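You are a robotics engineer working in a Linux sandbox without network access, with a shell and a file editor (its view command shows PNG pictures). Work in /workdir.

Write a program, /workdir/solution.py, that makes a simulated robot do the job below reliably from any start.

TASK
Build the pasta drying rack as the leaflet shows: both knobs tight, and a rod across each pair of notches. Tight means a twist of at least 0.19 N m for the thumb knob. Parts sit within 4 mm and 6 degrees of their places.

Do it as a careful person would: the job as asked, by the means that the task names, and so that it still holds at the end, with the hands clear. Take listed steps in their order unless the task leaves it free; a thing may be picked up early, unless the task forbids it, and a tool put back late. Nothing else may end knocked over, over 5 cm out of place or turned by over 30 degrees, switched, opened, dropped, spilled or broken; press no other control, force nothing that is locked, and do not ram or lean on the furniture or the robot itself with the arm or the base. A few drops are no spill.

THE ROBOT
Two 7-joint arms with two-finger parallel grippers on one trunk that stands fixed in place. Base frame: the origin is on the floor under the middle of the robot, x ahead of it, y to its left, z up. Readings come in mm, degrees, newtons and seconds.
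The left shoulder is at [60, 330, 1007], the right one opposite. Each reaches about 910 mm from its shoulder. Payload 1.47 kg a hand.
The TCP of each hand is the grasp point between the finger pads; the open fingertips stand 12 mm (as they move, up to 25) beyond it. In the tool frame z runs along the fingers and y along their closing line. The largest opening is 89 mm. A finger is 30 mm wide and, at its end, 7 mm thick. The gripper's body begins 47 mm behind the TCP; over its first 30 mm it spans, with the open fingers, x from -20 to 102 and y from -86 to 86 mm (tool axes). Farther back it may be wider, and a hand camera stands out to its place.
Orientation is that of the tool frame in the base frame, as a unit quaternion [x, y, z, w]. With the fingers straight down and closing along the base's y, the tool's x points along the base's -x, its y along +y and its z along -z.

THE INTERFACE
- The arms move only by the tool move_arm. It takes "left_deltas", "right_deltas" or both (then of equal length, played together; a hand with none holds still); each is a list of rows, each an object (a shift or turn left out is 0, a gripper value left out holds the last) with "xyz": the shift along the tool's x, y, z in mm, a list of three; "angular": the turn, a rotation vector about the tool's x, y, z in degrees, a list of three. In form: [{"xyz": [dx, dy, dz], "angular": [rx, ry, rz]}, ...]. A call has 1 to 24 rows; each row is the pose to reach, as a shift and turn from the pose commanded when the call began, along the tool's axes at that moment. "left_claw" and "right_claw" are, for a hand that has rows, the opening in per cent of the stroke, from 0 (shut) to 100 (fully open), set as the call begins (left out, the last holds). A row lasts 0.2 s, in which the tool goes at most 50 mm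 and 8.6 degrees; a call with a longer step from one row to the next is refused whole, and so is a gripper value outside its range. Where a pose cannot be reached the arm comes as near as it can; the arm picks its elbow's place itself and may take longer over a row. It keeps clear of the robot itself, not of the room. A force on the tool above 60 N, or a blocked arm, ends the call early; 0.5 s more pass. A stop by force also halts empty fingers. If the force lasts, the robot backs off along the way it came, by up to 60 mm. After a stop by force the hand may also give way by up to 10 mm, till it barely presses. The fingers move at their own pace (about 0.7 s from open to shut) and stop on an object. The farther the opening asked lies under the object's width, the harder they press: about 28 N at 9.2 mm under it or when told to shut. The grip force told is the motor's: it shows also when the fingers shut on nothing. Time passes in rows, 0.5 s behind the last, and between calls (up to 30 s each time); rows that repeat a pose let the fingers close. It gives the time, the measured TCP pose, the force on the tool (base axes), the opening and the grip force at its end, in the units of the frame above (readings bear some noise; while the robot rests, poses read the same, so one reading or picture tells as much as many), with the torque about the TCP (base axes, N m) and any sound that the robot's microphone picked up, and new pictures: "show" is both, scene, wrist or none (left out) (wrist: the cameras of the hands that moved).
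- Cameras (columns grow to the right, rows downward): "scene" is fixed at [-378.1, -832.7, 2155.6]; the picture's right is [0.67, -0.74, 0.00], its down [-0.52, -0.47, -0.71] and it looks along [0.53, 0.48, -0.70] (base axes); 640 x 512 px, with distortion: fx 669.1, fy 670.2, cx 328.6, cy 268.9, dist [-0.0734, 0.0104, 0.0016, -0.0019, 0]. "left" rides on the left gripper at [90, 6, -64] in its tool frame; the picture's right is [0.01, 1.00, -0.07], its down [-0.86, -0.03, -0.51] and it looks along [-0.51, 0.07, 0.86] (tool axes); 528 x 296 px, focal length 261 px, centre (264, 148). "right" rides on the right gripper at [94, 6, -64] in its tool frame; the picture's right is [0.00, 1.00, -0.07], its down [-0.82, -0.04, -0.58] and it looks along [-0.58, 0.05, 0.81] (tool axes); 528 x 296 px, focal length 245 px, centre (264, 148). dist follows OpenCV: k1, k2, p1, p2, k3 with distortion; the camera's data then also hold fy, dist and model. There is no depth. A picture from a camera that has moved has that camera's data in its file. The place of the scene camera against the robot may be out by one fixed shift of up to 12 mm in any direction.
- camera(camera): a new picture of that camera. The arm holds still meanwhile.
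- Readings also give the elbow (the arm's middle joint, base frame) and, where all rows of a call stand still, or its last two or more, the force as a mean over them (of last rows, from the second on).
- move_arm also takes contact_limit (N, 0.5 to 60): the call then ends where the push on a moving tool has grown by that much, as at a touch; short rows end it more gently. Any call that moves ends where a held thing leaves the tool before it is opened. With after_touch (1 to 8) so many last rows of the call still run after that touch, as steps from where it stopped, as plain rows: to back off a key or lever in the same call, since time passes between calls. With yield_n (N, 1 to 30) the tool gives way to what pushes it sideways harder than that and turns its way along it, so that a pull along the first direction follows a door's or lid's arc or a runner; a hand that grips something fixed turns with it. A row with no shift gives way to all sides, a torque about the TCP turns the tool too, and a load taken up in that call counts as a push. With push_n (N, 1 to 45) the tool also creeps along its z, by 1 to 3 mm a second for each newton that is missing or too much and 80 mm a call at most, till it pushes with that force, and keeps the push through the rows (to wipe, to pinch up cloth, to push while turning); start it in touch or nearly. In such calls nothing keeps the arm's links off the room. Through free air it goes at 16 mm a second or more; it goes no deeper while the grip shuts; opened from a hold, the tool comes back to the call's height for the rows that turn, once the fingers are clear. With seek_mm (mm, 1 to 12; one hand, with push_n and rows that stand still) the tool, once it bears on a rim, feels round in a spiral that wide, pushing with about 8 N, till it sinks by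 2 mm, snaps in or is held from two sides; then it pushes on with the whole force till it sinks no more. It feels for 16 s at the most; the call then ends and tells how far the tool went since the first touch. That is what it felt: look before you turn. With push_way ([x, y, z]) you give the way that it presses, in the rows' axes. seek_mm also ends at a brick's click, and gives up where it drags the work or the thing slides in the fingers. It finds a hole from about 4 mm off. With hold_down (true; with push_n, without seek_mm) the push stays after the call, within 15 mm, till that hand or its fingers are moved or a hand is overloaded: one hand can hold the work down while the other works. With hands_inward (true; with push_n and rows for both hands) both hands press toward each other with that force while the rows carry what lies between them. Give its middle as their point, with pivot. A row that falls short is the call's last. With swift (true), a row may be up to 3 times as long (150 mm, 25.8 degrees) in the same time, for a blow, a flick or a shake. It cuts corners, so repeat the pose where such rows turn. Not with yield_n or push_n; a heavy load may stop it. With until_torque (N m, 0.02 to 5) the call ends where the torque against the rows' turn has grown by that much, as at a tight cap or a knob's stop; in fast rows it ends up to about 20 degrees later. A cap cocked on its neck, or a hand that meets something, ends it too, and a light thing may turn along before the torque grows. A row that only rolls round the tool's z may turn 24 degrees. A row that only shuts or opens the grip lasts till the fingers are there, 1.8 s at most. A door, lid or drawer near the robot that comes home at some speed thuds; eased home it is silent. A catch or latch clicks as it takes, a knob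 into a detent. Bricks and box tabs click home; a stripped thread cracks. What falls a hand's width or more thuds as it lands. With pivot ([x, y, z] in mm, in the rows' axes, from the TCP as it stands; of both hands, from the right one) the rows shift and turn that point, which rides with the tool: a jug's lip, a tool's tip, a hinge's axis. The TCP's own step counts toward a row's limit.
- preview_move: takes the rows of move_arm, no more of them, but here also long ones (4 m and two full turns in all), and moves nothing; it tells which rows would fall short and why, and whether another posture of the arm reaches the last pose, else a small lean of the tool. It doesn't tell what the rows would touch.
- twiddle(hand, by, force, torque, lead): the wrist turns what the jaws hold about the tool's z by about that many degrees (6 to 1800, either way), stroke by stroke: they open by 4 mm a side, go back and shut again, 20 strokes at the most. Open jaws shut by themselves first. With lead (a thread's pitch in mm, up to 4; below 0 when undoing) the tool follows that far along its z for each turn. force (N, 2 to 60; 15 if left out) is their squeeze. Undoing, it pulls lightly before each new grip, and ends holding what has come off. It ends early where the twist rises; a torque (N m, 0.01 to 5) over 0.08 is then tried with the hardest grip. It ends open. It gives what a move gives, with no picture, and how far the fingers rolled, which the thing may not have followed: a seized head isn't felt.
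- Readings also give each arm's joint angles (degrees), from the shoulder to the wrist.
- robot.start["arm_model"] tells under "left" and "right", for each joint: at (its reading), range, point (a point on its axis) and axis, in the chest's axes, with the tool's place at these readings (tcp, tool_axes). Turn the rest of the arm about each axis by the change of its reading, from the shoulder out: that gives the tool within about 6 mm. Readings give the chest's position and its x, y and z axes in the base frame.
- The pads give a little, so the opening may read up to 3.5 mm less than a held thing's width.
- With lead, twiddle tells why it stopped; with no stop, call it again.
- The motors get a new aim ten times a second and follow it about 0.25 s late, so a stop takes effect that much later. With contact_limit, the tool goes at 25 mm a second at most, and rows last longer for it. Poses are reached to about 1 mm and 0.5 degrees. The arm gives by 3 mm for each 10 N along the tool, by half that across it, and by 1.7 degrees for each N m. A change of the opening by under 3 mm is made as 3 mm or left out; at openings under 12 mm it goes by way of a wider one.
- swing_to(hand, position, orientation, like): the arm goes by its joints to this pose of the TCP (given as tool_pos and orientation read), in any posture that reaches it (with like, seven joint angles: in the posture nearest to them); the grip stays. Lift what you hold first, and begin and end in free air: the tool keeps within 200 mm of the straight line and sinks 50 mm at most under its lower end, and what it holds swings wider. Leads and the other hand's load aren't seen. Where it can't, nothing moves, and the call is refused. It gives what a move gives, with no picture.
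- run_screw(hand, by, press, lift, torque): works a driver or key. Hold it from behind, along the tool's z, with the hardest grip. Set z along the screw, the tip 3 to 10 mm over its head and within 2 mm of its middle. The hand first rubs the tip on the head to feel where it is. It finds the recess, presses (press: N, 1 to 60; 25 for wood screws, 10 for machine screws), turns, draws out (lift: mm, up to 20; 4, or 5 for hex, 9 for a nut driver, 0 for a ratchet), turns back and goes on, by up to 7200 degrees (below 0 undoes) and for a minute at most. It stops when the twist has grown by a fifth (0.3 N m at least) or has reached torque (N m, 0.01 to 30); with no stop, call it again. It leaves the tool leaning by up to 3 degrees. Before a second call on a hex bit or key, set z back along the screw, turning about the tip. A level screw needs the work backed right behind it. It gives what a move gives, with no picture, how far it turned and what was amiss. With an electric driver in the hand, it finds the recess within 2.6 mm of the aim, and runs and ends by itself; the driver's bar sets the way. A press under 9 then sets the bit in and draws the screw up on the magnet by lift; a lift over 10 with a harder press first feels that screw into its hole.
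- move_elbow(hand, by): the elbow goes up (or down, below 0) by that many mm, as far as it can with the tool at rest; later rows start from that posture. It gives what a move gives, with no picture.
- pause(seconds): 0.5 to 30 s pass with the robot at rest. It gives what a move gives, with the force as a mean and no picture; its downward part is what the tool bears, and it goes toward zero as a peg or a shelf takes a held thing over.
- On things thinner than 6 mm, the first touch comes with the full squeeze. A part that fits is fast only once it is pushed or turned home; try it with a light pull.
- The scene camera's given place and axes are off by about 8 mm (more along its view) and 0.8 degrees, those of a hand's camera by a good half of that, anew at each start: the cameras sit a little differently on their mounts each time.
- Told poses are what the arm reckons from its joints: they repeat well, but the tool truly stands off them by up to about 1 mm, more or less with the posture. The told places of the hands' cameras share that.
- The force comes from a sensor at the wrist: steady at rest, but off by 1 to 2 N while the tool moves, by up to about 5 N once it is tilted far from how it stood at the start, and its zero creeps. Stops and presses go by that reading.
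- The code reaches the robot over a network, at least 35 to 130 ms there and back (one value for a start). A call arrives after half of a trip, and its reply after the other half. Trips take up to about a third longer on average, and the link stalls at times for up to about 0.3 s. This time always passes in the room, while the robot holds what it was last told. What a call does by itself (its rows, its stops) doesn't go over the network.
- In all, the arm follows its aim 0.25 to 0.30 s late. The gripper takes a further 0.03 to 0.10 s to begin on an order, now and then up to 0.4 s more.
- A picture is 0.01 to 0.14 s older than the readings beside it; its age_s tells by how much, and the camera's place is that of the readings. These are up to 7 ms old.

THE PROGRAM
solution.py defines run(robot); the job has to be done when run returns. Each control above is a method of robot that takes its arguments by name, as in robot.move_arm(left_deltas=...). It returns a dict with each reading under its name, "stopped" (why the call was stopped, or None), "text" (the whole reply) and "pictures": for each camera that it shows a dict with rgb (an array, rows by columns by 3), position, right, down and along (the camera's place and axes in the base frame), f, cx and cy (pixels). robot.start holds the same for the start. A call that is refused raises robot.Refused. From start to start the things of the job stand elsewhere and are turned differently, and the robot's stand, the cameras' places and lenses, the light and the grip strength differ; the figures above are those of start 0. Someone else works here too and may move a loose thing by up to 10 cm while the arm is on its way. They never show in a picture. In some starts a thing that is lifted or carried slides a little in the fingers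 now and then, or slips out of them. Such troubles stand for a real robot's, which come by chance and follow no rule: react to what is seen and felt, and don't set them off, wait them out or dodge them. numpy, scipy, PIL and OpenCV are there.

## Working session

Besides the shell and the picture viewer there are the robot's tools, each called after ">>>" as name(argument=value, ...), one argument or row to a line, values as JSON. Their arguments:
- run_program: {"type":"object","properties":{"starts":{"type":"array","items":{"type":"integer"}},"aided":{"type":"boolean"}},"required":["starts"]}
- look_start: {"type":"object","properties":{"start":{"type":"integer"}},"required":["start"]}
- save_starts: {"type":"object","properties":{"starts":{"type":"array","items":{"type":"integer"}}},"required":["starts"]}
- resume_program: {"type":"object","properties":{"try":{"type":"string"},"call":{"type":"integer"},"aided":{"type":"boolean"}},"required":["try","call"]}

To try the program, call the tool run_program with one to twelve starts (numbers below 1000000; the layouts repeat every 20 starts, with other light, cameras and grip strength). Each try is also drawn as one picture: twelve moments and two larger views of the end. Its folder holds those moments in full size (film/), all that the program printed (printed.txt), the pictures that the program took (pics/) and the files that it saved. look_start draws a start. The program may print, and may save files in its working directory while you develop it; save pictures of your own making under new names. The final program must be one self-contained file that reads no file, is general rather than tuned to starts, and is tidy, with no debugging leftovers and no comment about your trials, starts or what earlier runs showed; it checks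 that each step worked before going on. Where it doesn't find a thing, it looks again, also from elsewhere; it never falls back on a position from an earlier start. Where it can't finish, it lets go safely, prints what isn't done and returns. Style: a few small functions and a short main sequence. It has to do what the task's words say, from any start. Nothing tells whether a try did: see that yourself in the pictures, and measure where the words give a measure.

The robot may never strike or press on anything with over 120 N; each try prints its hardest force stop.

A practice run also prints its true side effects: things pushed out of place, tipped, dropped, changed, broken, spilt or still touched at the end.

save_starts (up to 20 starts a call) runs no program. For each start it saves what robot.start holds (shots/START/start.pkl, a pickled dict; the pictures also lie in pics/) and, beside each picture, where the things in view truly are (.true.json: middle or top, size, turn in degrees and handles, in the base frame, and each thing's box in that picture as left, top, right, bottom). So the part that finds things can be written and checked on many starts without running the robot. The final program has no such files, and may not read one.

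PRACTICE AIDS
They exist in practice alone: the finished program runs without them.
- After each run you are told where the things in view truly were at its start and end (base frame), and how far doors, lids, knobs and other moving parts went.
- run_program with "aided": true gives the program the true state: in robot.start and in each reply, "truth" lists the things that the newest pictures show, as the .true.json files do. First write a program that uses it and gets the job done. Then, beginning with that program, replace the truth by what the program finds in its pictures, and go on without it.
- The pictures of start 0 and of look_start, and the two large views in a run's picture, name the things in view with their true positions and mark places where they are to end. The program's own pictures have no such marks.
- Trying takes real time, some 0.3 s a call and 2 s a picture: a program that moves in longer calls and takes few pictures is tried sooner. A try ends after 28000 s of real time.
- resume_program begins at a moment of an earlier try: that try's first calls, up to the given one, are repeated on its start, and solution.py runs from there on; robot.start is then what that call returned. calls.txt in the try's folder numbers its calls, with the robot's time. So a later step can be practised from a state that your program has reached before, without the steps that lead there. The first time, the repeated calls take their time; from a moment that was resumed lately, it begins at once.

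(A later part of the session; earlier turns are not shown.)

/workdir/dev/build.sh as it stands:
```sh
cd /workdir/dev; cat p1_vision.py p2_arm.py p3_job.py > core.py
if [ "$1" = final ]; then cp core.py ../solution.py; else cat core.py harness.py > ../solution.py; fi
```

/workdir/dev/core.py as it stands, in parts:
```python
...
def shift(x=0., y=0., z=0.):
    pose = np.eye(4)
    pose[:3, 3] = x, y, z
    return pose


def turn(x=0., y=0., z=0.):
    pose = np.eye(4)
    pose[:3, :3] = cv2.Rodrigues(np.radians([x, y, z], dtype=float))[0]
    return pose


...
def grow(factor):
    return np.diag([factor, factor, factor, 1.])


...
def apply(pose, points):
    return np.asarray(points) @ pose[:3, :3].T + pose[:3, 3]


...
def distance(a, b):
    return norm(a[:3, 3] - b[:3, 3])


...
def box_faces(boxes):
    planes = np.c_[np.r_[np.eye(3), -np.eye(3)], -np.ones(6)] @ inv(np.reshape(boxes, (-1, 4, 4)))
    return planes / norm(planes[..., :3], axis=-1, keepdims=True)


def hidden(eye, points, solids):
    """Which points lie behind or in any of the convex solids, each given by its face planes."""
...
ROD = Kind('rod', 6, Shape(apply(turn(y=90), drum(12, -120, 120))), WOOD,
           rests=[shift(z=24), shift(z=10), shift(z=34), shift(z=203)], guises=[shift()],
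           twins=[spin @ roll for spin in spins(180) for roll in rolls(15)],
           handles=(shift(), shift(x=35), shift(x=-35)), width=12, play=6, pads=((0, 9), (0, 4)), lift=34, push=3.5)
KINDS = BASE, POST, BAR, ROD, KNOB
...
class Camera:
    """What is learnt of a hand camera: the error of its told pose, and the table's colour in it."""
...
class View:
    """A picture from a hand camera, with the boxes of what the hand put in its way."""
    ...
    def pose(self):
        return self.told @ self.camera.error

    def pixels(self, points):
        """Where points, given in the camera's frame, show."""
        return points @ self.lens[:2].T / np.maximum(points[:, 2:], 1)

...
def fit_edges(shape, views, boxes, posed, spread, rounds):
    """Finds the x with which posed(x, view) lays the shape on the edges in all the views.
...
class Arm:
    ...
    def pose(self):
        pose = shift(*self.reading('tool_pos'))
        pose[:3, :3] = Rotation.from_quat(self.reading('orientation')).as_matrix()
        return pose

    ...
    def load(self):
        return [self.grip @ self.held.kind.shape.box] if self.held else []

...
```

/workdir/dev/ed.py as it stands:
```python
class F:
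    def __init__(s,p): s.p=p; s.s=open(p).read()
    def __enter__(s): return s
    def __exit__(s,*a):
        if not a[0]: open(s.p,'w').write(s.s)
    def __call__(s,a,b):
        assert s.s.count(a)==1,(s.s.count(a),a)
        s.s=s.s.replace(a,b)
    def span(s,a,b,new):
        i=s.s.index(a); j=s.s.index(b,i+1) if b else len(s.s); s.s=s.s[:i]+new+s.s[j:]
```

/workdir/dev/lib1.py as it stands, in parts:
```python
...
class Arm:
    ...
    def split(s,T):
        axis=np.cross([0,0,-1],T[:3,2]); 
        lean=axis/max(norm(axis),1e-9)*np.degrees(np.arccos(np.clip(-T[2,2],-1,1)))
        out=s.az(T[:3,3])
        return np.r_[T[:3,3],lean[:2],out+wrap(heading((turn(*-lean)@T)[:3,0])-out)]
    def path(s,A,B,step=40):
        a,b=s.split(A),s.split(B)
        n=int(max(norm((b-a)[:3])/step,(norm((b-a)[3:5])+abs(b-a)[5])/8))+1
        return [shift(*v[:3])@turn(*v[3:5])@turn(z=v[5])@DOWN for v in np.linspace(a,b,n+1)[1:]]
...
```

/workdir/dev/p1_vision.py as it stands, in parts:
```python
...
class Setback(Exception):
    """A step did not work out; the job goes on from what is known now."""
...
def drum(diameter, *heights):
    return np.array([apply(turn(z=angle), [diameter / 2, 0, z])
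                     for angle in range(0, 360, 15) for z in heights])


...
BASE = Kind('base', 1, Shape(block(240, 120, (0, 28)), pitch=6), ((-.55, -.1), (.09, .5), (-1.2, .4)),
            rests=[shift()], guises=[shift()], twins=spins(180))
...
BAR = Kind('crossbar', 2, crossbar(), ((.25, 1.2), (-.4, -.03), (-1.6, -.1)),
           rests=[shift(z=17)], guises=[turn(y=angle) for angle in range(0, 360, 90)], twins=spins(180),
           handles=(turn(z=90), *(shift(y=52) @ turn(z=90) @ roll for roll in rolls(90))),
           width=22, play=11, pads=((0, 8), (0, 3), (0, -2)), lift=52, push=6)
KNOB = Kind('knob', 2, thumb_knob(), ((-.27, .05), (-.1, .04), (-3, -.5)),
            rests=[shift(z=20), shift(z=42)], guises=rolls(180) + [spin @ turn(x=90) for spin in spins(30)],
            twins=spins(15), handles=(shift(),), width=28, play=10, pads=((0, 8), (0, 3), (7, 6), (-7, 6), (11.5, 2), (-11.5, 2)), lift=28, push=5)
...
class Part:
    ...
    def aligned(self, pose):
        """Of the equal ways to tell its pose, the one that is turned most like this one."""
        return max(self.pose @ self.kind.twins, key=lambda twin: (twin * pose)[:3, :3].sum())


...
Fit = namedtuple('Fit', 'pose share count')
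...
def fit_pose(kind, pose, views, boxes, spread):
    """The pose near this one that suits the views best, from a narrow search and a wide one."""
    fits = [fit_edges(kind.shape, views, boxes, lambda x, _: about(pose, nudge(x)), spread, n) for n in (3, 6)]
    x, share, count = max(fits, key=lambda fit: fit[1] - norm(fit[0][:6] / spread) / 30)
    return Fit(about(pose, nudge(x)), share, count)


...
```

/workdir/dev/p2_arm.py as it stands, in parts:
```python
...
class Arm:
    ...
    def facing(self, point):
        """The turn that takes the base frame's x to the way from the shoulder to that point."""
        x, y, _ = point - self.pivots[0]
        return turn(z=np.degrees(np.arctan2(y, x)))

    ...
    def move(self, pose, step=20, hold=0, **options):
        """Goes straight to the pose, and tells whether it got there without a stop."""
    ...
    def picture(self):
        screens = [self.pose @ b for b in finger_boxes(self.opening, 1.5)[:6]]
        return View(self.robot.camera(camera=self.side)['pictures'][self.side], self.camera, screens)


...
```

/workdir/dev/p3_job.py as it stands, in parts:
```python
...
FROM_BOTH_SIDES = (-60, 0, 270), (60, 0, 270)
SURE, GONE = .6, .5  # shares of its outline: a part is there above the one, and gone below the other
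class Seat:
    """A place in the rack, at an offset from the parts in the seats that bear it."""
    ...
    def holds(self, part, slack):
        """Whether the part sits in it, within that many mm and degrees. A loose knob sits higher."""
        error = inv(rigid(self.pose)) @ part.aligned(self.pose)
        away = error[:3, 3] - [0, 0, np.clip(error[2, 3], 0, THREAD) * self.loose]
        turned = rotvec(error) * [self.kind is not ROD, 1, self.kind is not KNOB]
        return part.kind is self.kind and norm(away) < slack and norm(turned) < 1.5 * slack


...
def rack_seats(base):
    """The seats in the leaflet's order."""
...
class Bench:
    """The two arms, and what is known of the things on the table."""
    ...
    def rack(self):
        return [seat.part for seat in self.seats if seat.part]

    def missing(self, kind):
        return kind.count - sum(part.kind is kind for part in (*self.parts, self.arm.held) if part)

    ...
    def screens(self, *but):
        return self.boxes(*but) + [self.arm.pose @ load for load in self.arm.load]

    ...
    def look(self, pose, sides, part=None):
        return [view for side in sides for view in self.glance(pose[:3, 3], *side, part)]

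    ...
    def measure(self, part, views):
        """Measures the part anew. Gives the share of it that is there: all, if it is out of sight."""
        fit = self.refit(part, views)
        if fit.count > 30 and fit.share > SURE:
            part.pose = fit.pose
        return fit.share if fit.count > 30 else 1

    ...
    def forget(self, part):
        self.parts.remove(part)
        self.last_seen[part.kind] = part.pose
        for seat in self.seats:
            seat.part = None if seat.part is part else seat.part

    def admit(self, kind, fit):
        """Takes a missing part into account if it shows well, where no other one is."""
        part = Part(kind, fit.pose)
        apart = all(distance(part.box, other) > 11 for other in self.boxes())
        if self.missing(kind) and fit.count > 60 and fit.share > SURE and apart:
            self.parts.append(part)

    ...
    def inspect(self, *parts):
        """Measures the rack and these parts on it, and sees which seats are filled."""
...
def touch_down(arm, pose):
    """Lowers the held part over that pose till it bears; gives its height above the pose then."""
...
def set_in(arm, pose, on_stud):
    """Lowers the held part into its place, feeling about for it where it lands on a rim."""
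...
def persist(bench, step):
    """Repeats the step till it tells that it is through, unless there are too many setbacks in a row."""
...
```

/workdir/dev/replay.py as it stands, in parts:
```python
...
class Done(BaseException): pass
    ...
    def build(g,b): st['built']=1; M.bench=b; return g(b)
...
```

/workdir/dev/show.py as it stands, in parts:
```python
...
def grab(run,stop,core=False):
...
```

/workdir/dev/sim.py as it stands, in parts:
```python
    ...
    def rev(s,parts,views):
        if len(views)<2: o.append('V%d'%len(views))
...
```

View /workdir/dev/a.png

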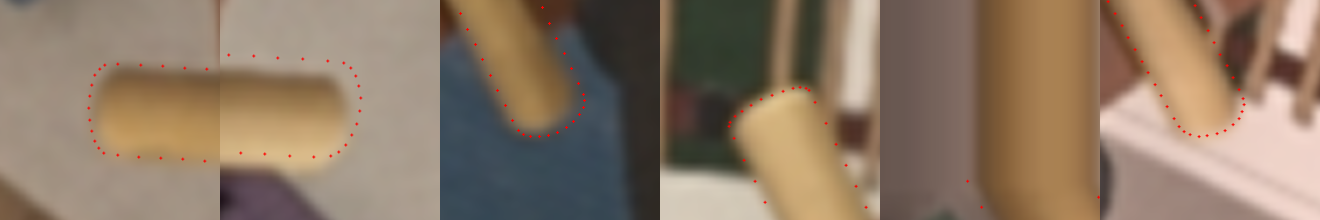

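```bash
cd /workdir/dev && cat > cache.py <<'E'
"""cache.py RUN...: stores the views of runs (with beliefs) so that they load quickly with core.py"""
import sys,pickle,os
if __name__=='__main__':
    from show import *
    os.makedirs('cache',exist_ok=True)
    for run in sys.argv[1:]:
        M,V=grab(run,None); out=[]
        for i,v in V.items():
            d=dict(v.__dict__); c=d.pop('camera'); d['image']=d['image'].astype(np.float16); d['error'],d['grey']=c.error,c.grey
            d['hand']=replay.robot.log[i-1][1]['camera']
            d['parts']=[(k.name,p,s) for k,p,s in v.parts]; out.append(d)
        pickle.dump((M.bench.table,out),open(f'cache/{os.path.basename(replay.robot.path)}.pkl','wb'))
else:
    from core import *
    import glob
    np.set_printoptions(precision=2,suppress=True,linewidth=200)
    K={k.name:k for k in KINDS}
    def cached(path):
        table,L=pickle.load(open(path,'rb')); V=[]
        for d in L:
            v=View.__new__(View); v.__dict__.update(d); v.image=np.float32(v.image); v.camera=Camera(); v.camera.error,v.camera.grey=v.error,v.grey
            v.parts=[(K[k],p,s) for k,p,s in v.parts]; V.append(v)
        return table,V
E
(python cache.py 3 18 & python cache.py 2 9; wait); cat > t2.py <<'E'
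from cache import *
for f in sorted(glob.glob('cache/011*')):
    table,V=cached(f); s=table[0,0]; R=[]
    for v in V:
        for t in v.truth:
            if 'drying rod' not in t['name']: continue
            P=shift(*t['centre'])@turn(z=t['yaw']-90)@grow(s)
            e=v.pixels(apply(inv(v.pose)@P,[[-120,0,0],[120,0,0]]))
            scr=min(v.parts,key=lambda p:distance(p[1],P))[2] if v.parts else []
            if not ((e>14)&(e<v.size-14)).all() or hidden(v.pose[:3,3],apply(P,[[-124,0,0],[124,0,0]]),box_faces(v.screens+scr)).any(): continue
            x,sh,n=fit_edges(ROD.shape,[v],scr,lambda x,_:P@shift(x[0],x[1],0)@turn(z=x[2])@np.diag([(237+x[3])/240,1,1,1]),(3,3,2,5),4)
            R.append([distance(v.pose,P),t['centre'][2]>900,237+x[3],x[4],x[0]])
    R=np.array(R)
    for up in (0,1):
        Q=R[R[:,1]==up]; print(f[-11:],up,len(Q),'dist,len,bevel',np.median(Q,0)[[0,2,3]],'sd len,ax',Q[:,2].std().round(2),np.sqrt((Q[:,4]**2).mean()).round(2))
E
python t2.py
```

```text
start18.pkl 0 50 dist,len,bevel [611.42 235.9   -0.74] sd len,ax 3.0 2.12
start18.pkl 1 21 dist,len,bevel [257.54 239.23  -0.41] sd len,ax 0.7 1.51
_start2.pkl 0 55 dist,len,bevel [615.36 236.94  -1.21] sd len,ax 2.43 2.2
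_start2.pkl 1 23 dist,len,bevel [281.76 238.58  -0.67] sd len,ax 0.77 0.38
_start3.pkl 0 80 dist,len,bevel [571.41 237.39  -0.97] sd len,ax 3.28 1.77
_start3.pkl 1 25 dist,len,bevel [260.77 238.    -0.38] sd len,ax 0.59 0.65
_start9.pkl 0 88 dist,len,bevel [571.19 238.62  -0.69] sd len,ax 3.26 1.65
_start9.pkl 1 7 dist,len,bevel [284.64 238.46  -0.07] sd len,ax 0.47 0.69
```

```bash
cd /workdir/dev && cat > e1.py <<'E'
from ed import F
with F('p1_vision.py') as r:
    r("drum(12, -120, 120)","drum(12, -119.3, 119.3)")
    r('''Fit = namedtuple('Fit', 'pose share count')
''','')
    r('''def camera_pose(picture):''','''class Fit(namedtuple('Fit', 'pose share count')):
    """A pose, the share of the outline points in sight that lie on edges with it, and their count."""

    @property
    def merit(self):
        return self.count * (self.share - .55)


def camera_pose(picture):''')
    r("key=lambda fit: fit.count * (fit.share - .55))","key=lambda fit: fit.merit)")
with F('p3_job.py') as r:
    r("FROM_BOTH_SIDES = (-60, 0, 270), (60, 0, 270)\n","")
    r('''    def refit(self, part, views):
        spread = (3, 3, .01, .01, .01, 2) if part.kind is BASE else (3, 3, 1, 1, 1, 3)
        return fit_pose(part.kind, part.pose, views, self.screens(part), spread)
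''','''    def look_across(self, pose, reach):
        """Two opposite views, with the pose's x running across the pictures."""
        x, y = (self.arm.facing(pose[:3, 3]).T @ pose)[:2, 0]
        return self.look(pose, [(np.degrees(np.arctan2(y, x)) + side, 0, reach) for side in (90, -90)])

    def refit(self, part, views):
        spread = (3, 3, .01, .01, .01, 2) if part.kind is BASE else (3, 3, 1, 1, 1, 3)
        slides = range(-24, 25, 12) if part.kind is ROD else [0]
        fits = [fit_pose(part.kind, part.pose @ shift(x=x), views, self.screens(part), spread) for x in slides]
        return max(fits, key=lambda fit: fit.merit - distance(fit.pose, part.pose) / 2)
''')
    r('''        views = self.look(self.rack[0].pose @ shift(z=185), FROM_BOTH_SIDES)
        if''','''        views = self.look_across(self.rack[0].pose @ shift(z=185), 290)
        if''')
    r("self.look(self.rack[0].pose @ shift(z=185), FROM_BOTH_SIDES)","self.look_across(self.rack[0].pose @ shift(z=185), 290)")
    r('''            if self.measure(part, views) < GONE and (part in parts or part.kind is ROD):
                self.forget(part)
        for seat in self.seats:
            if seat.ready and (not seat.part or seat.kind is ROD):
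                if not seat.part and self.missing(seat.kind):
                    self.admit(seat.kind, self.refit(Part(seat.kind, seat.entry), views))
                slack = 3.8 if seat.part else 3.2
                seat.part = next((part for part in self.parts if seat.holds(part, slack)), None)
''','''            if self.measure(part, views) < GONE and (part in parts or part.kind is ROD) and not self.arm.held:
                self.forget(part)
        for seat in self.seats:
            if seat.ready and (not seat.part or seat.kind is ROD) and not self.arm.held:
                if not seat.part and self.missing(seat.kind):
                    self.admit(seat.kind, self.refit(Part(seat.kind, seat.entry), views))
                slack = 3.6 if seat.part else 2.8
                seat.part = next((part for part in self.parts if seat.holds(part, slack)), None)
''')
    r('''NOTCHES = 100, -36, -68, 68, -100, 36  # in an order that keeps the posts balanced''','''NOTCHES = 100, -36, -68, 68, -100, 36  # from far to near on each side, keeping the posts balanced''')
    r('''def rack_seats(base):
    """The seats in the leaflet's order."""
    ground = Seat(BASE, facing=base.pose)
''','''def rack_seats(base, arm):
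    """The seats in the leaflet's order, with y pointing away from that arm."""
    ground = Seat(BASE, facing=base.aligned(arm.facing(base.pose[:3, 3]) @ turn(z=-90)))
''')
    r("rack_seats(base)\n","rack_seats(base, right)\n")
    r('''def reach_for(bench, part, hold):''','''def still_there(bench, part, views):
    """Measures a part from over its handle. From there, a rod's ends show too poorly to go by."""
    before = part.pose
    share = bench.measure(part, views)
    along = (inv(part.pose) @ before)[0, 3] * (part.kind is ROD)
    part.pose = part.pose @ shift(x=along)
    return share > SURE and abs(along) < 10


def reach_for(bench, part, hold):''')
    r("there = bench.measure(part, views) > SURE","there = still_there(bench, part, views)")
    r("there = bench.measure(part, views + [arm.picture()]) > SURE","there = still_there(bench, part, views + [arm.picture()])")
    r('''        bench.inspect()
    part.pose = tool @ inv(hold)
''','''        bench.inspect()
        return
    part.pose = tool @ inv(hold)
    if part.kind is ROD:
        bench.measure(part, bench.look_across(part.pose, 210))
''')
    r('''    """Lowers the held part into its place, feeling about for it where it lands on a rim."""''','''    """Lowers the held part into its place, feeling about where it lands on a rim. Tells whether it went in."""''')
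    r('''        arm.move(shift(z=4) @ arm.aim)
    for aim in tries:
        if touch_down(arm, aim) < deep_enough:
            return
        arm.move(shift(z=4) @ arm.aim)
    arm.move(shift(z=arm.held.kind.lift) @ pose)
    raise Setback(f'a {arm.held.kind.name} does not go in')
''','''        arm.move(shift(z=4) @ arm.aim)
    for aim in tries:
        if touch_down(arm, aim) < deep_enough:
            return True
        arm.move(shift(z=4) @ arm.aim)
    return touch_down(arm, pose) < deep_enough
''')
    r('''    set_in(arm, (seat.entry if seat else pose) @ twin @ inv(arm.grip), on_stud=seat and part.kind is KNOB)
''','''    goal = (seat.entry if seat else pose) @ twin @ inv(arm.grip)
    if not set_in(arm, goal, on_stud=seat and part.kind is KNOB) and seat:
        arm.move(shift(z=part.kind.lift) @ goal)
        bench.inspect()
        raise Setback(f'a {part.kind.name} does not go in')
''')
E
python e1.py && sh build.sh && cat > t2.py <<'E'
from cache import *
# hover views of rods: false alarms of the slide test
out=[]
for f in sorted(glob.glob('cache/011*')):
    table,V=cached(f)
    for a,v in zip(V,V[1:]):
        for k,P,scr in v.parts:
            c=apply(inv(v.pose),[P[:3,3]])[0]
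            if k is ROD and scr and norm(c)<185 and abs(c[0])<14:
                class B: screens=lambda s,p:scr
                vs=[a,v] if norm(c)<135 else [v]
                fit=Bench.refit(B(),Part(k,P),vs); out.append((len(vs),round(float((inv(P)@fit.pose)[0,3]),1),round(float(fit.share),2)))
print(out)
E
python t2.py; cat sim.py
```

```text
[(1, -0.3, 1.0), (2, 0.2, 1.0), (1, 2.0, 0.98), (2, 0.1, 0.99), (1, 0.4, 0.92), (2, 0.9, 0.91), (1, 1.1, 0.99), (2, 0.0, 0.98), (1, 1.1, 0.99), (2, 0.0, 1.0), (1, -0.5, 0.99), (2, 0.2, 1.0), (1, 2.4, 0.99), (2, 0.2, 0.98), (1, 0.1, 0.85), (2, -0.2, 0.86), (1, 1.9, 0.97), (2, 0.1, 0.91), (1, -1.8, 0.88), (2, 0.9, 0.87), (1, 0.9, 0.96), (2, -1.0, 0.88), (1, 1.0, 0.96), (2, -0.7, 0.93), (1, -2.2, 0.95), (2, 2.2, 0.92), (1, -1.2, 0.96), (2, 0.1, 0.95), (1, -0.0, 0.93), (2, 0.9, 0.95), (2, 0.3, 0.96), (2, 0.8, 0.95), (2, -0.4, 0.96), (2, -0.7, 0.96), (1, -1.0, 0.99), (2, 0.8, 0.97), (1, -6.0, 0.98), (2, -5.8, 0.97), (1, 0.1, 0.94), (2, 0.3, 0.95)]
"""Offline planner test on true layouts: no vision, no contact."""
from core import *
import core,pickle,json,sys,time
np.set_printoptions(precision=0,suppress=True,linewidth=200)
def truth(s):
    th={}
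    for k in (s,s+20):
      for c in ('scene','left','right'):
        for t in json.load(open(f'../shots/{k}/pics/000_{c}.true.json'))['things']:
            if all(u['name']!=t['name'] or norm(np.subtract(u['centre'],t['centre']))>20 for u in th.values()): th[len(th)]=t
    return list(th.values())
for s in map(int,sys.argv[1:]):
    class R:
        start=pickle.load(open(f'../shots/{s}/start.pkl','rb')); n=0
        def swing_to(self,hand,position,orientation,like):
            R.n+=1; a=[a for a in b.arms if a.side==hand][0]; return {**a.reply,hand+'_tool_pos':position,hand+'_orientation':orientation,hand+'_joint angles':like,'stopped':None}
    b=Bench(R()); T=truth(s); g=lambda n:[t for t in T if n in t['name']]; t=g('base')[0]; sc=grow(t['size'][0]/240)
    b.table=shift(z=t['foot_top_z'][0])@sc; base=Part(BASE,shift(*t['centre'][:2])@b.table@turn(z=t['yaw'])); b.parts=[base]; b.seats=rack_seats(base)
    lf=(g('leaf') or [v for k,v in json.load(open('leaf.json')).items() if int(k)==s] or [dict(centre=[t['centre'][0]+255,t['centre'][1]+60],yaw=-90,size=[0,195])])[0]
    b.fixtures=[rigid(b.table)@box((200,1200),2000,(-50,0)),shift(*lf['centre'][:2],b.table[2,3])@turn(z=lf['yaw'])@shift(y=-lf['size'][1]/2)@turn(x=62)@box(500,(-20,330),(-150,7))]
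    for k in KINDS[1:]:
        for t in g(k.name):
            P=shift(*t['centre'])@sc@turn(z=t['yaw']+90*(k in(BAR,ROD)))
            if k is KNOB: P=shift(*t['centre'])@sc@turn(y=t['tilt'])
            b.parts.append(Part(k,P@shift(*-k.shape.box[:3,3])))
            if k is POST: b.fixtures.append(b.parts[-1].pose@box(38,38,(-158,-140)))
    def jump(P,w):
        a=b.arm; a.reply={**a.reply,a.side+'_tool_pos':P[:3,3],a.side+'_orientation':Rotation.from_matrix(P[:3,:3]).as_quat(),a.side+'_joint angles':a.solve([P])[0],a.side+'_gripper_width':w}
    o=[]
    def pick(b,part,hold):
        a=b.arm; w=part.kind.width*b.size; jump(a.pose,w+2*part.kind.play); P=part.pose@hold; n=R.n; b.travel(a.backed(P)); a.held,a.hold,a.slip=part,hold,np.eye(4); b.forget(part); jump(shift(z=part.kind.lift)@P,w)
        h=inv(hold); o.append('%s%s%d'%(a.side[0].upper(),part.kind.name[0],lean(P)+.5)+(str(h[:3,3].round().astype(int)).replace('  ',' ') if abs(h[2,3]-25+part.kind.pads[0][1])>1 or abs(h[0,3])>1 else ''))
    def place(b,pose,seat=None):
        a=b.arm; part=a.held; (c,),(P,)=rate_holds(b,a,part,pose,a.hold[None],part.kind.lift); b.travel(shift(z=part.kind.lift)@P); part.pose=pose; a.held=None; b.parts.append(part); jump(a.backed(P),a.opening+10); o[-1]+='>%d'%(lean(P)+.5)+'*'*(not seat)
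        if not seat: b.parts.append(part)
        return part
    core.pick,core.place=pick,place
    def tighten(b,seat):
        hold=grow(1/b.size)@DOWN@shift(z=-18); o.append('t'+''.join(a.side[0] for a in b.arms if np.isfinite(rate_holds(b,a,seat.part,seat.part.pose,hold[None],0)[0][0]))); seat.loose=False; seat.part.pose=seat.pose
    core.tighten=tighten; Arm.picture=lambda s:1
    def rev(s,parts,views):
        if len(views)<2: o.append('V%d'%len(views))
    Bench.review=rev; Bench.search=lambda s:0
    for a in b.arms: b.arm=a; jump(a.home,40)
    b.arm=b.arms[0]; t0=time.time(); build(b)
    print(s,' '.join(o).replace('0>0',''),R.n,'%.0fs'%(time.time()-t0),[b.missing(k) for k in KINDS if b.missing(k)] or '')
```

```bash
cd /workdir/dev && python - <<'E'
from ed import F
with F('sim.py') as r:
    r("rack_seats(base)","rack_seats(base,b.arms[1])")
    r("n=0\n","n=0; Refused=KeyError\n")
    r.span("    def rev(s","    for a in b.arms: b.arm=a",'''    def meas(s,part,views):
        if len(views)<2 and (part.kind is BASE or part not in s.rack): o.append('V%d'%len(views))
        return 1
    Bench.measure=meas; Bench.search=lambda s,k:0
''')
    r("build(b)","persist(b,build)")
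    r("        h=inv(hold);","        if part.kind is BAR: b.free_spots.append(shift(*part.pose[:3,3])@grow(b.size)@shift(z=-11))\n        h=inv(hold);")
E
cat simall.sh; sh simall.sh 2>&1 | cut -c1-200
```

```text
export OMP_NUM_THREADS=1
python3 sim.py 0 1 2 3 4 5 6 7 8 > s1.txt 2>&1 & python3 sim.py 9 10 11 12 13 14 15 16 17 18 19 > s2.txt 2>&1; wait; cat s1.txt s2.txt | uniq | tail -n 40
0 Lp30>30 Lp Rc15[ 0 0 22]>15 Lc0[53 0 17]>0 Lk30[-7 0 19]>30 tr Lk15>15 tl Rr0>15 Rr Rr Rr0>15 Rr Rr0>15 114 18s 
1 Lp Lp Lc Lc Lk tl Lk15>15 tlr Lr Rr Rr Rr0>15 Rr Rr0>15 109 20s 
2 Lp Lp Lc Lc15[ 0 0 22]>15 Lk11>75 tlr Lk tlr Rr Rr Rr Rr Rr Rr 121 19s 
3 Lp Lp Lc Lc Lk tlr Lk tlr Rr Rr Rr Rr Rr Rr 108 21s 
4 Lp Lp Lc Lc Lk7>0 tlr Lk tlr Lr Rr Rr Rr Rr Rr 112 20s 
5 Lp Lp Lc Lc Lk11>75 tlr Lk tlr Rr Rr Rr Rr Rr Rr 115 19s 
6 Lp Lp Lc Lc Lk15>15 tl Lk tlr Rr0>15 Rr Rr Rr Rr Rr 107 18s 
7 Lp Lp Lc Lc Lk11>75 tlr Lk tlr Rr Rr Rr Rr Rr Rr 133 19s 
Setback: there is no knob that can be taken.
8 Lp Lp Lc Lc Lk15>15 tl 40 72s 
9 Lp Lp Lc15[ 0 0 22]>15 Lc Lk12>15 tlr Lk tlr Rr0>30 Rr Rr Rr0>15 Rr Rr0>15 129 20s 
10 Lp Lp Lc Lc Lk tlr Lk tlr Rr Rr Rr Rr Rr Rr 106 19s 
11 Lp Lp Lc Lc15[ 0 0 22]>15 Lk tlr Lk tlr Rr Rr Rr Rr Rr Rr 108 18s 
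12 Lp Lp Lc Lc Lk15>15 tlr Lk tl Rr0>15 Rr Rr Rr Rr Rr 119 20s 
13 Lp Lp Lc Lc15[ 0 0 22]>15 Lk15>15 tlr Lk tlr Lr Lr Lr Lr Lr Lr 101 17s 
14 Lp Lp Lc Lc Lk tlr Lk tl Rr Rr Rr Rr Rr Rr 93 20s 
15 Lp Lp Lc Lc15[ 0 0 22]>15 Lk15>15 tlr Lk tlr Lr Rr Rr Rr Rr Rr 115 18s 
16 Lp Lp Lc Lc Lk15>15 tlr Lk tlr Rr Rr Rr Rr Rr Rr 111 19s 
17 Lp Lp Lc Lc Lk tlr Lk15>15 tlr Rr Rr Rr Rr Rr Rr 109 19s 
18 Lp Lp Lc Lc Lk tlr Lk tlr Rr Rr Rr Rr Rr Rr 117 19s 
19 Lp Lp Lc Lc Lk15>15 tlr Lk tlr Rr Rr Rr Rr Rr Rr 124 19s 
```

>>> run_program(
  starts=[9,20,41,27,53,38],
  aided=true,
)

```text
start 9: the program ran to its end; ended at 1063 s after 472 calls; force stops 0; side effects: none; picture: runs/012_start9/film.png
truly, at the start (base frame, mm): green marble base middle [584.0, 55.0, 763.0], turned -57.0 degrees; rack post middle [683.0, 423.0, 862.0], turned 84.0 degrees; notched crossbar middle [483.0, 371.0, 768.0], turned -96.0 degrees; rack post middle [669.0, 298.0, 862.0], turned -96.0 degrees; notched crossbar middle [543.0, 364.0, 768.0], turned -96.0 degrees; drying rod middle [444.0, -232.0, 772.0], turned -5.0 degrees; drying rod middle [483.0, -235.0, 772.0], turned -5.0 degrees; drying rod middle [521.0, -238.0, 772.0], turned -5.0 degrees; drying rod middle [560.0, -241.0, 772.0], turned -5.0 degrees; drying rod middle [600.0, -244.0, 772.0], turned 175.0 degrees; drying rod middle [639.0, -247.0, 772.0], turned 175.0 degrees; thumb knob middle [708.0, 250.0, 767.0], turned 103.0 degrees; thumb knob middle [554.0, 222.0, 760.0], turned 78.0 degrees; purple drying mat middle [542.0, -240.0, 759.0], turned -95.0 degrees; blue drying mat middle [587.0, 360.0, 761.0], turned -96.0 degrees
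truly, at the end (base frame, mm): green marble base middle [584.0, 55.0, 763.0], turned -57.0 degrees; rack post middle [532.0, 133.0, 864.0], turned 34.0 degrees; notched crossbar middle [532.0, 133.0, 947.0], turned -146.0 degrees; rack post middle [636.0, -23.0, 864.0], turned -146.0 degrees; notched crossbar middle [636.0, -23.0, 947.0], turned -147.0 degrees; drying rod middle [497.0, -2.0, 952.0], turned 33.0 degrees; drying rod middle [525.0, 16.0, 952.0], turned 34.0 degrees; drying rod middle [554.0, 34.0, 952.0], turned -147.0 degrees; drying rod middle [616.0, 74.0, 952.0], turned 34.0 degrees; drying rod middle [644.0, 93.0, 952.0], turned 33.0 degrees; drying rod middle [673.0, 111.0, 952.0], turned 34.0 degrees; thumb knob middle [532.0, 133.0, 969.0], turned -67.0 degrees; thumb knob middle [636.0, -23.0, 969.0], turned 39.0 degrees
The rack is built.

start 20: the program ran to its end; ended at 701 s after 317 calls; force stops 0; side effects: none; picture: runs/012_start20/film.png
truly, at the start (base frame, mm): green marble base middle [663.0, -67.0, 750.0], turned -91.0 degrees; rack post middle [679.0, 317.0, 847.0], turned -89.0 degrees; notched crossbar middle [497.0, 232.0, 755.0], turned -86.0 degrees; rack post middle [688.0, 195.0, 847.0], turned -86.0 degrees; notched crossbar middle [556.0, 236.0, 755.0], turned -86.0 degrees; drying rod middle [556.0, -364.0, 760.0], turned -177.0 degrees; drying rod middle [595.0, -362.0, 760.0], turned -177.0 degrees; drying rod middle [635.0, -360.0, 760.0], turned -177.0 degrees; drying rod middle [675.0, -358.0, 760.0], turned -177.0 degrees; drying rod middle [713.0, -357.0, 760.0], turned 3.0 degrees; drying rod middle [753.0, -355.0, 760.0], turned 3.0 degrees; thumb knob middle [711.0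, 348.0, 754.0], turned 105.0 degrees; thumb knob middle [643.0, 353.0, 754.0], turned 165.0 degrees; blue drying mat middle [598.0, 240.0, 748.0], turned -86.0 degrees; purple drying mat middle [654.0, -359.0, 747.0], turned -87.0 degrees
truly, at the end (base frame, mm): green marble base middle [708.0, -79.0, 750.0], turned -123.0 degrees; rack post middle [758.0, -3.0, 849.0], turned -123.0 degrees; notched crossbar middle [758.0, -3.0, 929.0], turned -33.0 degrees; rack post middle [657.0, -156.0, 849.0], turned -36.0 degrees; notched crossbar middle [657.0, -155.0, 929.0], turned 144.0 degrees; drying rod middle [556.0, -364.0, 760.0], turned -177.0 degrees; drying rod middle [595.0, -362.0, 760.0], turned -177.0 degrees; drying rod middle [635.0, -360.0, 760.0], turned -177.0 degrees; drying rod middle [675.0, -358.0, 760.0], turned -177.0 degrees; drying rod middle [713.0, -357.0, 760.0], turned 3.0 degrees; drying rod middle [753.0, -355.0, 760.0], turned 3.0 degrees; thumb knob middle [657.0, -156.0, 951.0], turned -142.0 degrees; thumb knob middle [758.0, -3.0, 958.0], turned 175.0 degrees
Setback: a knob is out of reach.
Setback: a knob is out of reach.
Setback: a knob is out of reach.
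Setback: a knob is out of reach.
Setback: a knob is out of reach.
Setback: a knob is out of reach.
Setback: a knob is out of reach.
Not done: knob, rod, rod, rod, rod, rod, rod.

start 41: the program ran to its end; ended at 1094 s after 481 calls; force stops 0; side effects: none; picture: runs/012_start41/film.png
truly, at the start (base frame, mm): green marble base middle [574.0, 106.0, 762.0], turned -33.0 degrees; rack post middle [680.0, 494.0, 864.0], turned 84.0 degrees; notched crossbar middle [479.0, 431.0, 767.0], turned -93.0 degrees; rack post middle [673.0, 367.0, 864.0], turned -93.0 degrees; notched crossbar middle [540.0, 427.0, 767.0], turned -93.0 degrees; drying rod middle [466.0, -222.0, 771.0], turned 165.0 degrees; drying rod middle [505.0, -233.0, 771.0], turned 165.0 degrees; drying rod middle [542.0, -243.0, 771.0], turned -15.0 degrees; drying rod middle [581.0, -254.0, 771.0], turned -15.0 degrees; drying rod middle [620.0, -264.0, 771.0], turned -15.0 degrees; drying rod middle [658.0, -275.0, 771.0], turned -15.0 degrees; thumb knob middle [660.0, 297.0, 766.0], turned -71.0 degrees; thumb knob middle [612.0, 319.0, 766.0], turned 30.0 degrees; blue drying mat middle [585.0, 425.0, 760.0], turned -93.0 degrees; purple drying mat middle [562.0, -248.0, 758.0], turned -105.0 degrees
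truly, at the end (base frame, mm): green marble base middle [574.0, 106.0, 762.0], turned -33.0 degrees; rack post middle [494.0, 160.0, 866.0], turned 57.0 degrees; notched crossbar middle [494.0, 160.0, 951.0], turned -124.0 degrees; rack post middle [654.0, 54.0, 866.0], turned -123.0 degrees; notched crossbar middle [654.0, 54.0, 951.0], turned -124.0 degrees; drying rod middle [553.0, 75.0, 956.0], turned 57.0 degrees; drying rod middle [634.0, 195.0, 956.0], turned -124.0 degrees; drying rod middle [534.0, 47.0, 956.0], turned -124.0 degrees; drying rod middle [614.0, 167.0, 956.0], turned 57.0 degrees; drying rod middle [515.0, 19.0, 956.0], turned -124.0 degrees; drying rod middle [595.0, 139.0, 956.0], turned 56.0 degrees; thumb knob middle [654.0, 54.0, 973.0], turned 161.0 degrees; thumb knob middle [494.0, 160.0, 973.0], turned -32.0 degrees
The rack is built.

start 27: the program ran to its end; ended at 1183 s after 532 calls; force stops 0; side effects: none; picture: runs/012_start27/film.png
truly, at the start (base frame, mm): green marble base middle [530.0, 6.0, 760.0], turned -3.0 degrees; rack post middle [647.0, 405.0, 862.0], turned 84.0 degrees; notched crossbar middle [443.0, 352.0, 766.0], turned -96.0 degrees; rack post middle [634.0, 278.0, 862.0], turned -96.0 degrees; notched crossbar middle [504.0, 345.0, 766.0], turned -96.0 degrees; drying rod middle [369.0, -211.0, 770.0], turned 165.0 degrees; drying rod middle [406.0, -221.0, 770.0], turned 165.0 degrees; drying rod middle [441.0, -230.0, 770.0], turned -15.0 degrees; drying rod middle [478.0, -240.0, 770.0], turned -15.0 degrees; drying rod middle [515.0, -250.0, 770.0], turned -15.0 degrees; drying rod middle [552.0, -260.0, 770.0], turned -15.0 degrees; thumb knob middle [700.0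, 339.0, 760.0], turned 79.0 degrees; thumb knob middle [562.0, 251.0, 765.0], turned 70.0 degrees; blue drying mat middle [549.0, 340.0, 758.0], turned -96.0 degrees; purple drying mat middle [460.0, -235.0, 757.0], turned -105.0 degrees; pasta rack leaflet middle [787.0, 0.0, 869.0], turned -90.0 degrees
truly, at the end (base frame, mm): green marble base middle [530.0, 6.0, 760.0], turned -3.0 degrees; rack post middle [434.0, 11.0, 865.0], turned 88.0 degrees; notched crossbar middle [434.0, 11.0, 949.0], turned 87.0 degrees; rack post middle [626.0, 1.0, 865.0], turned -92.0 degrees; notched crossbar middle [627.0, 1.0, 949.0], turned 87.0 degrees; drying rod middle [533.0, 45.0, 955.0], turned -93.0 degrees; drying rod middle [535.0, 79.0, 955.0], turned -93.0 degrees; drying rod middle [537.0, 112.0, 955.0], turned 87.0 degrees; drying rod middle [528.0, -32.0, 955.0], turned -93.0 degrees; drying rod middle [526.0, -66.0, 955.0], turned -93.0 degrees; drying rod middle [523.0, -100.0, 955.0], turned -93.0 degrees; thumb knob middle [626.0, 1.0, 972.0], turned -178.0 degrees; thumb knob middle [434.0, 11.0, 972.0], turned 93.0 degrees
Setback: a rod is no longer where it was.
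The rack is built.

start 53: the program ran to its end; ended at 1217 s after 744 calls; force stops 0; side effects: none; picture: runs/012_start53/film.png
truly, at the start (base frame, mm): green marble base middle [382.0, 111.0, 757.0], turned 82.0 degrees; rack post middle [478.0, 490.0, 859.0], turned 90.0 degrees; notched crossbar middle [280.0, 413.0, 762.0], turned -90.0 degrees; rack post middle [479.0, 361.0, 859.0], turned -90.0 degrees; notched crossbar middle [342.0, 414.0, 762.0], turned -90.0 degrees; drying rod middle [305.0, -169.0, 766.0], turned 0.0 degrees; drying rod middle [348.0, -169.0, 766.0], turned 0.0 degrees; drying rod middle [391.0, -168.0, 766.0], turned 0.0 degrees; drying rod middle [433.0, -168.0, 766.0], turned 0.0 degrees; drying rod middle [478.0, -168.0, 766.0], turned -180.0 degrees; drying rod middle [521.0, -168.0, 766.0], turned -180.0 degrees; thumb knob middle [414.0, 515.0, 761.0], turned -3.0 degrees; thumb knob middle [252.0, 459.0, 761.0], turned 173.0 degrees; blue drying mat middle [387.0, 414.0, 754.0], turned -90.0 degrees; purple drying mat middle [413.0, -168.0, 752.0], turned -90.0 degrees; pasta rack leaflet middle [681.0, 142.0, 876.0], turned -90.0 degrees
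truly, at the end (base frame, mm): green marble base middle [382.0, 111.0, 757.0], turned 82.0 degrees; rack post middle [395.0, 207.0, 861.0], turned 83.0 degrees; notched crossbar middle [395.0, 207.0, 946.0], turned 173.0 degrees; rack post middle [369.0, 15.0, 861.0], turned -98.0 degrees; notched crossbar middle [369.0, 15.0, 946.0], turned 172.0 degrees; drying rod middle [310.0, 120.0, 952.0], turned -7.0 degrees; drying rod middle [344.0, 116.0, 952.0], turned -8.0 degrees; drying rod middle [276.0, 124.0, 952.0], turned -8.0 degrees; drying rod middle [455.0, 101.0, 952.0], turned -8.0 degrees; drying rod middle [489.0, 97.0, 952.0], turned 172.0 degrees; drying rod middle [421.0, 106.0, 952.0], turned 172.0 degrees; thumb knob middle [395.0, 207.0, 969.0], turned -83.0 degrees; thumb knob middle [369.0, 15.0, 969.0], turned 82.0 degrees; blue drying mat middle [387.0, 414.0, 754.0], turned -90.0 degrees
The rack is built.

start 38: the program ran to its end; ended at 1168 s after 493 calls; force stops 0; side effects: none; picture: runs/012_start38/film.png
truly, at the start (base frame, mm): green marble base middle [491.0, -37.0, 758.0], turned -83.0 degrees; rack post middle [568.0, 354.0, 856.0], turned -180.0 degrees; notched crossbar middle [373.0, 296.0, 763.0], turned -94.0 degrees; rack post middle [558.0, 231.0, 856.0], turned -94.0 degrees; notched crossbar middle [432.0, 292.0, 763.0], turned -94.0 degrees; drying rod middle [329.0, -362.0, 768.0], turned -178.0 degrees; drying rod middle [367.0, -361.0, 768.0], turned -178.0 degrees; drying rod middle [404.0, -360.0, 768.0], turned -178.0 degrees; drying rod middle [442.0, -359.0, 768.0], turned -178.0 degrees; drying rod middle [479.0, -357.0, 768.0], turned 2.0 degrees; drying rod middle [517.0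, -356.0, 768.0], turned 2.0 degrees; thumb knob middle [510.0, 205.0, 762.0], turned -81.0 degrees; thumb knob middle [581.0, 156.0, 762.0], turned -88.0 degrees; blue drying mat middle [475.0, 289.0, 756.0], turned -94.0 degrees; purple drying mat middle [423.0, -359.0, 754.0], turned -88.0 degrees; pasta rack leaflet middle [752.0, 25.0, 884.0], turned -86.0 degrees
truly, at the end (base frame, mm): green marble base middle [491.0, -37.0, 758.0], turned -83.0 degrees; rack post middle [480.0, 55.0, 858.0], turned -173.0 degrees; notched crossbar middle [480.0, 55.0, 939.0], turned -175.0 degrees; rack post middle [503.0, -129.0, 858.0], turned -173.0 degrees; notched crossbar middle [503.0, -129.0, 939.0], turned -174.0 degrees; drying rod middle [528.0, -34.0, 944.0], turned 7.0 degrees; drying rod middle [389.0, -47.0, 944.0], turned 7.0 degrees; drying rod middle [561.0, -31.0, 944.0], turned 7.0 degrees; drying rod middle [422.0, -44.0, 944.0], turned 7.0 degrees; drying rod middle [455.0, -40.0, 944.0], turned -173.0 degrees; drying rod middle [593.0, -28.0, 944.0], turned -173.0 degrees; thumb knob middle [480.0, 55.0, 961.0], turned -160.0 degrees; thumb knob middle [503.0, -129.0, 961.0], turned 145.0 degrees; purple drying mat middle [423.0, -359.0, 754.0], turned -88.0 degrees
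The rack is built.
```

```bash
cd /workdir/dev && cat > track.py <<'E'
"""track.py RUN NAME: when the true pose of a thing changed"""
import sys,pickle,glob,numpy as np
p=sorted(glob.glob(f'../runs/*_start{sys.argv[1]}'))[-1]
s,log=pickle.load(open(p+'/log.pkl','rb')); last=None
for i,(n,k,r,_) in enumerate(log,1):
    if isinstance(r,dict) and r.get('truth'):
        now=[(t['centre'],t['yaw'],t['tilt']) for t in r['truth'] if sys.argv[2] in t['name']]
        if now and now!=last: print(i,now); last=now
E
cat > calls.py <<'E'
import sys,pickle,glob,numpy as np
np.set_printoptions(precision=0,suppress=True,linewidth=200)
p=sorted(glob.glob(f'../runs/*_start{sys.argv[1]}'))[-1]
s,log=pickle.load(open(p+'/log.pkl','rb'))
f=lambda x:np.round(x).astype(int).tolist()
for i,(n,k,r,_) in enumerate(log,1):
    if int(sys.argv[2])<=i<=int(sys.argv[3]):
        if n=='camera' or isinstance(r,str): print(i,n,r if isinstance(r,str) else ''); continue
        h=k.get('hand') or ('left' if 'left_deltas' in k else 'right')
        print(i,n[:5],h[0],np.round(r[h+'_tool_pos'],1).tolist(),'F',f(r[h+'_ft_force']),'w',r[h+'_gripper_width'],*(['J',f(r[h+'_joint angles'])] if '-j' in sys.argv else []),(r['stopped'] or '')[:50])
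E
python track.py 20 base; python replay.py 20 | cut -c1-250 | head -30; ls ../runs/012_start20; tail -3 ../runs/012_start20/printed.txt | cut -c1-200
```

```text
1 [([663.0, -67.0, 750.0], -91.0, 0)]
126 [([664.0, -67.0, 750.0], -91.0, 0)]
264 [([708.0, -79.0, 750.0], -123.0, 0)]
126 set_in post left lean30 slip [ 0.3 -0.  -1.2] -0.0 e[0.3 0.1 0.7] y-1 t0 pecks [1.4]
132 seat 1 post True [-0.4 -0.7  2.2] [ 0.1 -0.2  0.5]
144 set_in post left lean1 slip [-1.  -0.   0.5] 1.1 e[-0.  -0.2 -1.6] y-91 t0 pecks [-0.]
150 seat 2 post True [-0.  -0.6  1. ] [-0.1 -0.1  0.5]
173 set_in crossbar right lean15 slip [-0.6  0.   0.8] 0.2 e[ 0.1  0.4 -1.5] y179 t0 pecks [-0.9]
180 seat 3 crossbar True [-0.8  0.9 -0.3] [0.2 0.5 0.1]
202 set_in crossbar left lean0 slip [0.5 0.  0.7] 0.0 e[-0.6  0.1 -0. ] y-1 t0 pecks [-0.6]
208 seat 4 crossbar True [0.  1.2 0.6] [ 0.1 -0.   0.3]
226 set_in knob left lean32 slip [ 0.7 -0.   2.1] -1.7 e[ 0.4 -0.6 -1.2] y-14 t1 pecks [ 3.2 -0.5]
232 seat 5 knob True [-0.3  0.2  6.5] [0.2 0.4 0.6]
244 twiddle ['fingers rolled: 1050.0']
254 twiddle ['fingers rolled: 1050.0']
264 STOP twiddle the twist at the wrist rose to the torque asked for
264 twiddle ['fingers rolled: 540.0', 'stopped: the twist at the wrist rose to the torque asked for']
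282 base 2v 0.37/279 d1.2 e[-43.   10.9  -0.8] y-123 t0 | base 3v 0.80/322 d3.8 e[-0.4  0.3 -0.8] y-123 t0 | post 2v 0.95/216 d4.9 e[ 6.4  0.8 -0. ] y-36 t0
291 post 2v 0.99/99 d3.4 e[ 2.6  2.3 -0. ] y-36 t0
309 set_in knob left lean30 slip [ 1.9 -0.  -1.1] 0.3 e[1.  0.1 1.5] y174 t3 pecks [6.6 2.5]
315 seat 6 knob True [-0.2  0.1  6.3] [ 0.8  0.2 -0.1]
315 >> Setback: a knob is out of reach.
315 >> Setback: a knob is out of reach.
315 >> Setback: a knob is out of reach.
315 >> Setback: a knob is out of reach.
315 >> Setback: a knob is out of reach.
315 >> Setback: a knob is out of reach.
315 >> Setback: a knob is out of reach.
317 >> Not done: knob, rod, rod, rod, rod, rod, rod.
calls.txt
film
film.png
log.pkl
pics
printed.txt
solution.py
Setback: a knob is out of reach.
Setback: a knob is out of reach.
Not done: knob, rod, rod, rod, rod, rod, rod.
```

```bash
cd /workdir/dev && python calls.py 20 243 266 -j | grep -v camera; python - <<'E'
import pickle,glob
import numpy as np
for p in sorted(glob.glob('../runs/01[12]_*')):
    s,log=pickle.load(open(p+'/log.pkl','rb')); o=[]
    for i,(n,k,r,_) in enumerate(log):
        if n=='twiddle':
            h=k['hand']; prev=[x for x in log[:i] if x[0]!='camera'][-1][2]
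            o.append(f"{h[0]}{r['fingers rolled']:.0f} {np.round(np.subtract(r[h+'_tool_pos'],prev[h+'_tool_pos']),1).tolist()}".replace(', ',' ')+('!' if r['stopped'] else ''))
            if 'start20' in p and r['stopped']: txt=r['text']
    print(p[-11:],' '.join(o))
print('\n'.join(l for l in txt.split('\n') if not l.startswith(('left','chest','truth')))[:900])
E
```

```text
243 move_ r [663.8, -158.9, 979.1] F [0, 0, 0] w 48.8 J [16, 32, 0, 71, 0, 77, 16] 
244 twidd r [661.9, -158.5, 976.1] F [0, 0, 0] w 42.5 J [30, 33, -21, 71, 13, 78, 160] 
245 move_ r [661.9, -158.6, 976.1] F [0, 0, 0] w 38.5 J [30, 33, -21, 71, 13, 78, 160] 
246 move_ r [662.2, -159.3, 1046.0] F [0, 1, 0] w 38.5 J [34, 18, -23, 87, 10, 61, 161] 
247 move_ r [662.4, -159.2, 1046.5] F [0, 1, 0] w 48.4 J [34, 18, -23, 87, 10, 61, 161] 
248 swing r [663.1, -158.6, 1045.5] F [0, 0, 0] w 48.4 J [16, 34, 0, 57, 0, 89, 16] 
250 move_ r [664.4, -158.9, 1039.0] F [0, 0, 0] w 48.4 J [16, 35, 0, 56, 0, 89, 15] 
251 move_ r [663.8, -158.8, 976.6] F [0, 0, 0] w 48.4 J [16, 33, 0, 70, 0, 78, 15] 
253 move_ r [662.4, -158.4, 976.4] F [0, 0, 0] w 48.4 J [16, 32, 0, 72, 0, 76, 16] 
254 twidd r [663.1, -159.3, 972.8] F [0, 0, 0] w 42.5 J [30, 34, -21, 72, 12, 77, 160] 
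255 move_ r [663.1, -159.2, 972.8] F [0, 0, 0] w 38.5 J [30, 34, -21, 72, 12, 77, 160] 
256 move_ r [662.0, -158.6, 1042.6] F [0, 1, 0] w 38.5 J [35, 18, -23, 88, 8, 60, 161] 
257 move_ r [662.2, -158.8, 1042.6] F [0, 1, 0] w 48.4 J [35, 18, -23, 88, 8, 60, 161] 
258 swing r [663.1, -158.3, 1042.9] F [0, 0, 0] w 48.4 J [16, 34, 0, 57, 0, 89, 16] 
260 move_ r [663.9, -158.7, 1035.4] F [0, 0, 0] w 48.4 J [16, 34, 0, 58, 0, 88, 16] 
261 move_ r [663.3, -158.4, 973.4] F [0, 0, 0] w 48.4 J [16, 33, 0, 70, 0, 77, 16] 
263 move_ r [662.7, -158.7, 972.5] F [0, 0, 0] w 48.4 J [16, 32, 0, 72, 0, 76, 16] 
264 twidd r [662.6, -158.2, 971.1] F [0, 0, 0] w 42.9 J [18, 32, -3, 72, 2, 76, 49] the twist at the wrist rose to the torque asked fo
265 move_ r [662.6, -158.2, 971.1] F [0, 0, 0] w 37.6 J [18, 32, -3, 72, 2, 76, 49] 
266 move_ r [663.0, -158.1, 1040.8] F [0, 1, 0] w 37.6 J [18, 34, -3, 57, 2, 89, 49] 
011_start18 l1090 [-1.5 -0.9 -3.7] l1090 [-0.4 -0.2 -1.1] l448 [-0.5 0.9 -1.7]! l1040 [0.3 1.3 -1.2] l1040 [1.0 -0.2 -2.7] l506 [-0.4 0.1 -0.4]!
/011_start2 l1070 [0.0 -0.1 -3.0] l1070 [-0.1 0.5 -3.9] l383 [-0.8 0.1 -0.3]! l1080 [-0.2 0.8 -3.3] l1080 [0.7 1.4 -3.3] l369 [-0.1 0.5 -0.7]!
/011_start3 l1030 [-0.1 1.5 -2.9] l1030 [-0.3 2.0 -2.8] l199 [-0.2 1.0 -0.7]! l1050 [-0.1 0.9 -3.3] l1050 [-0.2 0.0 -2.7] l159 [0.1 0.0 -0.2]!
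/011_start9 l1020 [-1.7 -0.3 -2.7] l785 [-0.7 -0.3 -2.3]! l1030 [0.4 -0.4 -2.6] l781 [0.0 0.7 -1.5]!
012_start20 r1050 [-1.9 0.4 -3.0] r1050 [0.7 -0.9 -3.6] r540 [-0.1 0.5 -1.4]!
012_start27 l1100 [-0.3 -0.1 -1.7] l952 [-1.0 -0.4 -1.5]! l1000 [1.5 0.7 -2.2] l1000 [-0.2 1.2 -2.4] l41 [0.4 0.5 0.1]!
012_start38 l1040 [-0.8 0.3 -1.2] l1040 [-0.6 0.8 -1.5] l509 [-0.1 2.2 -0.2]! l1090 [-0.3 0.7 -3.0] l1090 [-1.1 1.0 -2.0] l402 [-1.1 -0.3 -1.4]!
012_start41 l1060 [0.7 1.4 -2.8] l1060 [-1.5 0.0 -1.9] l115 [-0.8 1.7 -0.8]! l1040 [-0.7 -0.8 -2.8] l1040 [0.5 -1.3 -2.9] l171 [-0.2 -0.1 -0.2]!
012_start53 l1080 [-0.3 -0.1 -3.0] l1080 [1.1 0.0 -3.1] l425 [0.8 -0.4 -0.9]! l1120 [-0.2 0.8 -2.6] l1120 [0.6 -0.6 -3.1] l355 [-0.2 0.5 -0.2]!
/012_start9 l1030 [0.7 -0.3 -2.2] l770 [0.6 0.4 -2.9]! l1020 [-0.8 0.3 -4.2] l771 [0.5 0.5 -2.8]!
t: 614.4
right_tool_pos: [662.6, -158.2, 971.1]
right_orientation: [0.956, -0.294, -0.001, 0.003]
right_ft_force: [-0.2, 0.4, 0.2]
right_mean force: [-0.07, 0.49, 0.13]
right_torque: [-0.04, -0.04, 0.02]
right_gripper_width: 42.9
right_grasp_force: 0.1
right_joint angles: [18.2, 32.3, -3.3, 71.8, 1.5, 76.2, 49.3]
right_elbow: [252.0, -270.1, 1227.1]
fingers rolled: 540.0
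strokes: 7
stopped: the twist at the wrist rose to the torque asked for
```

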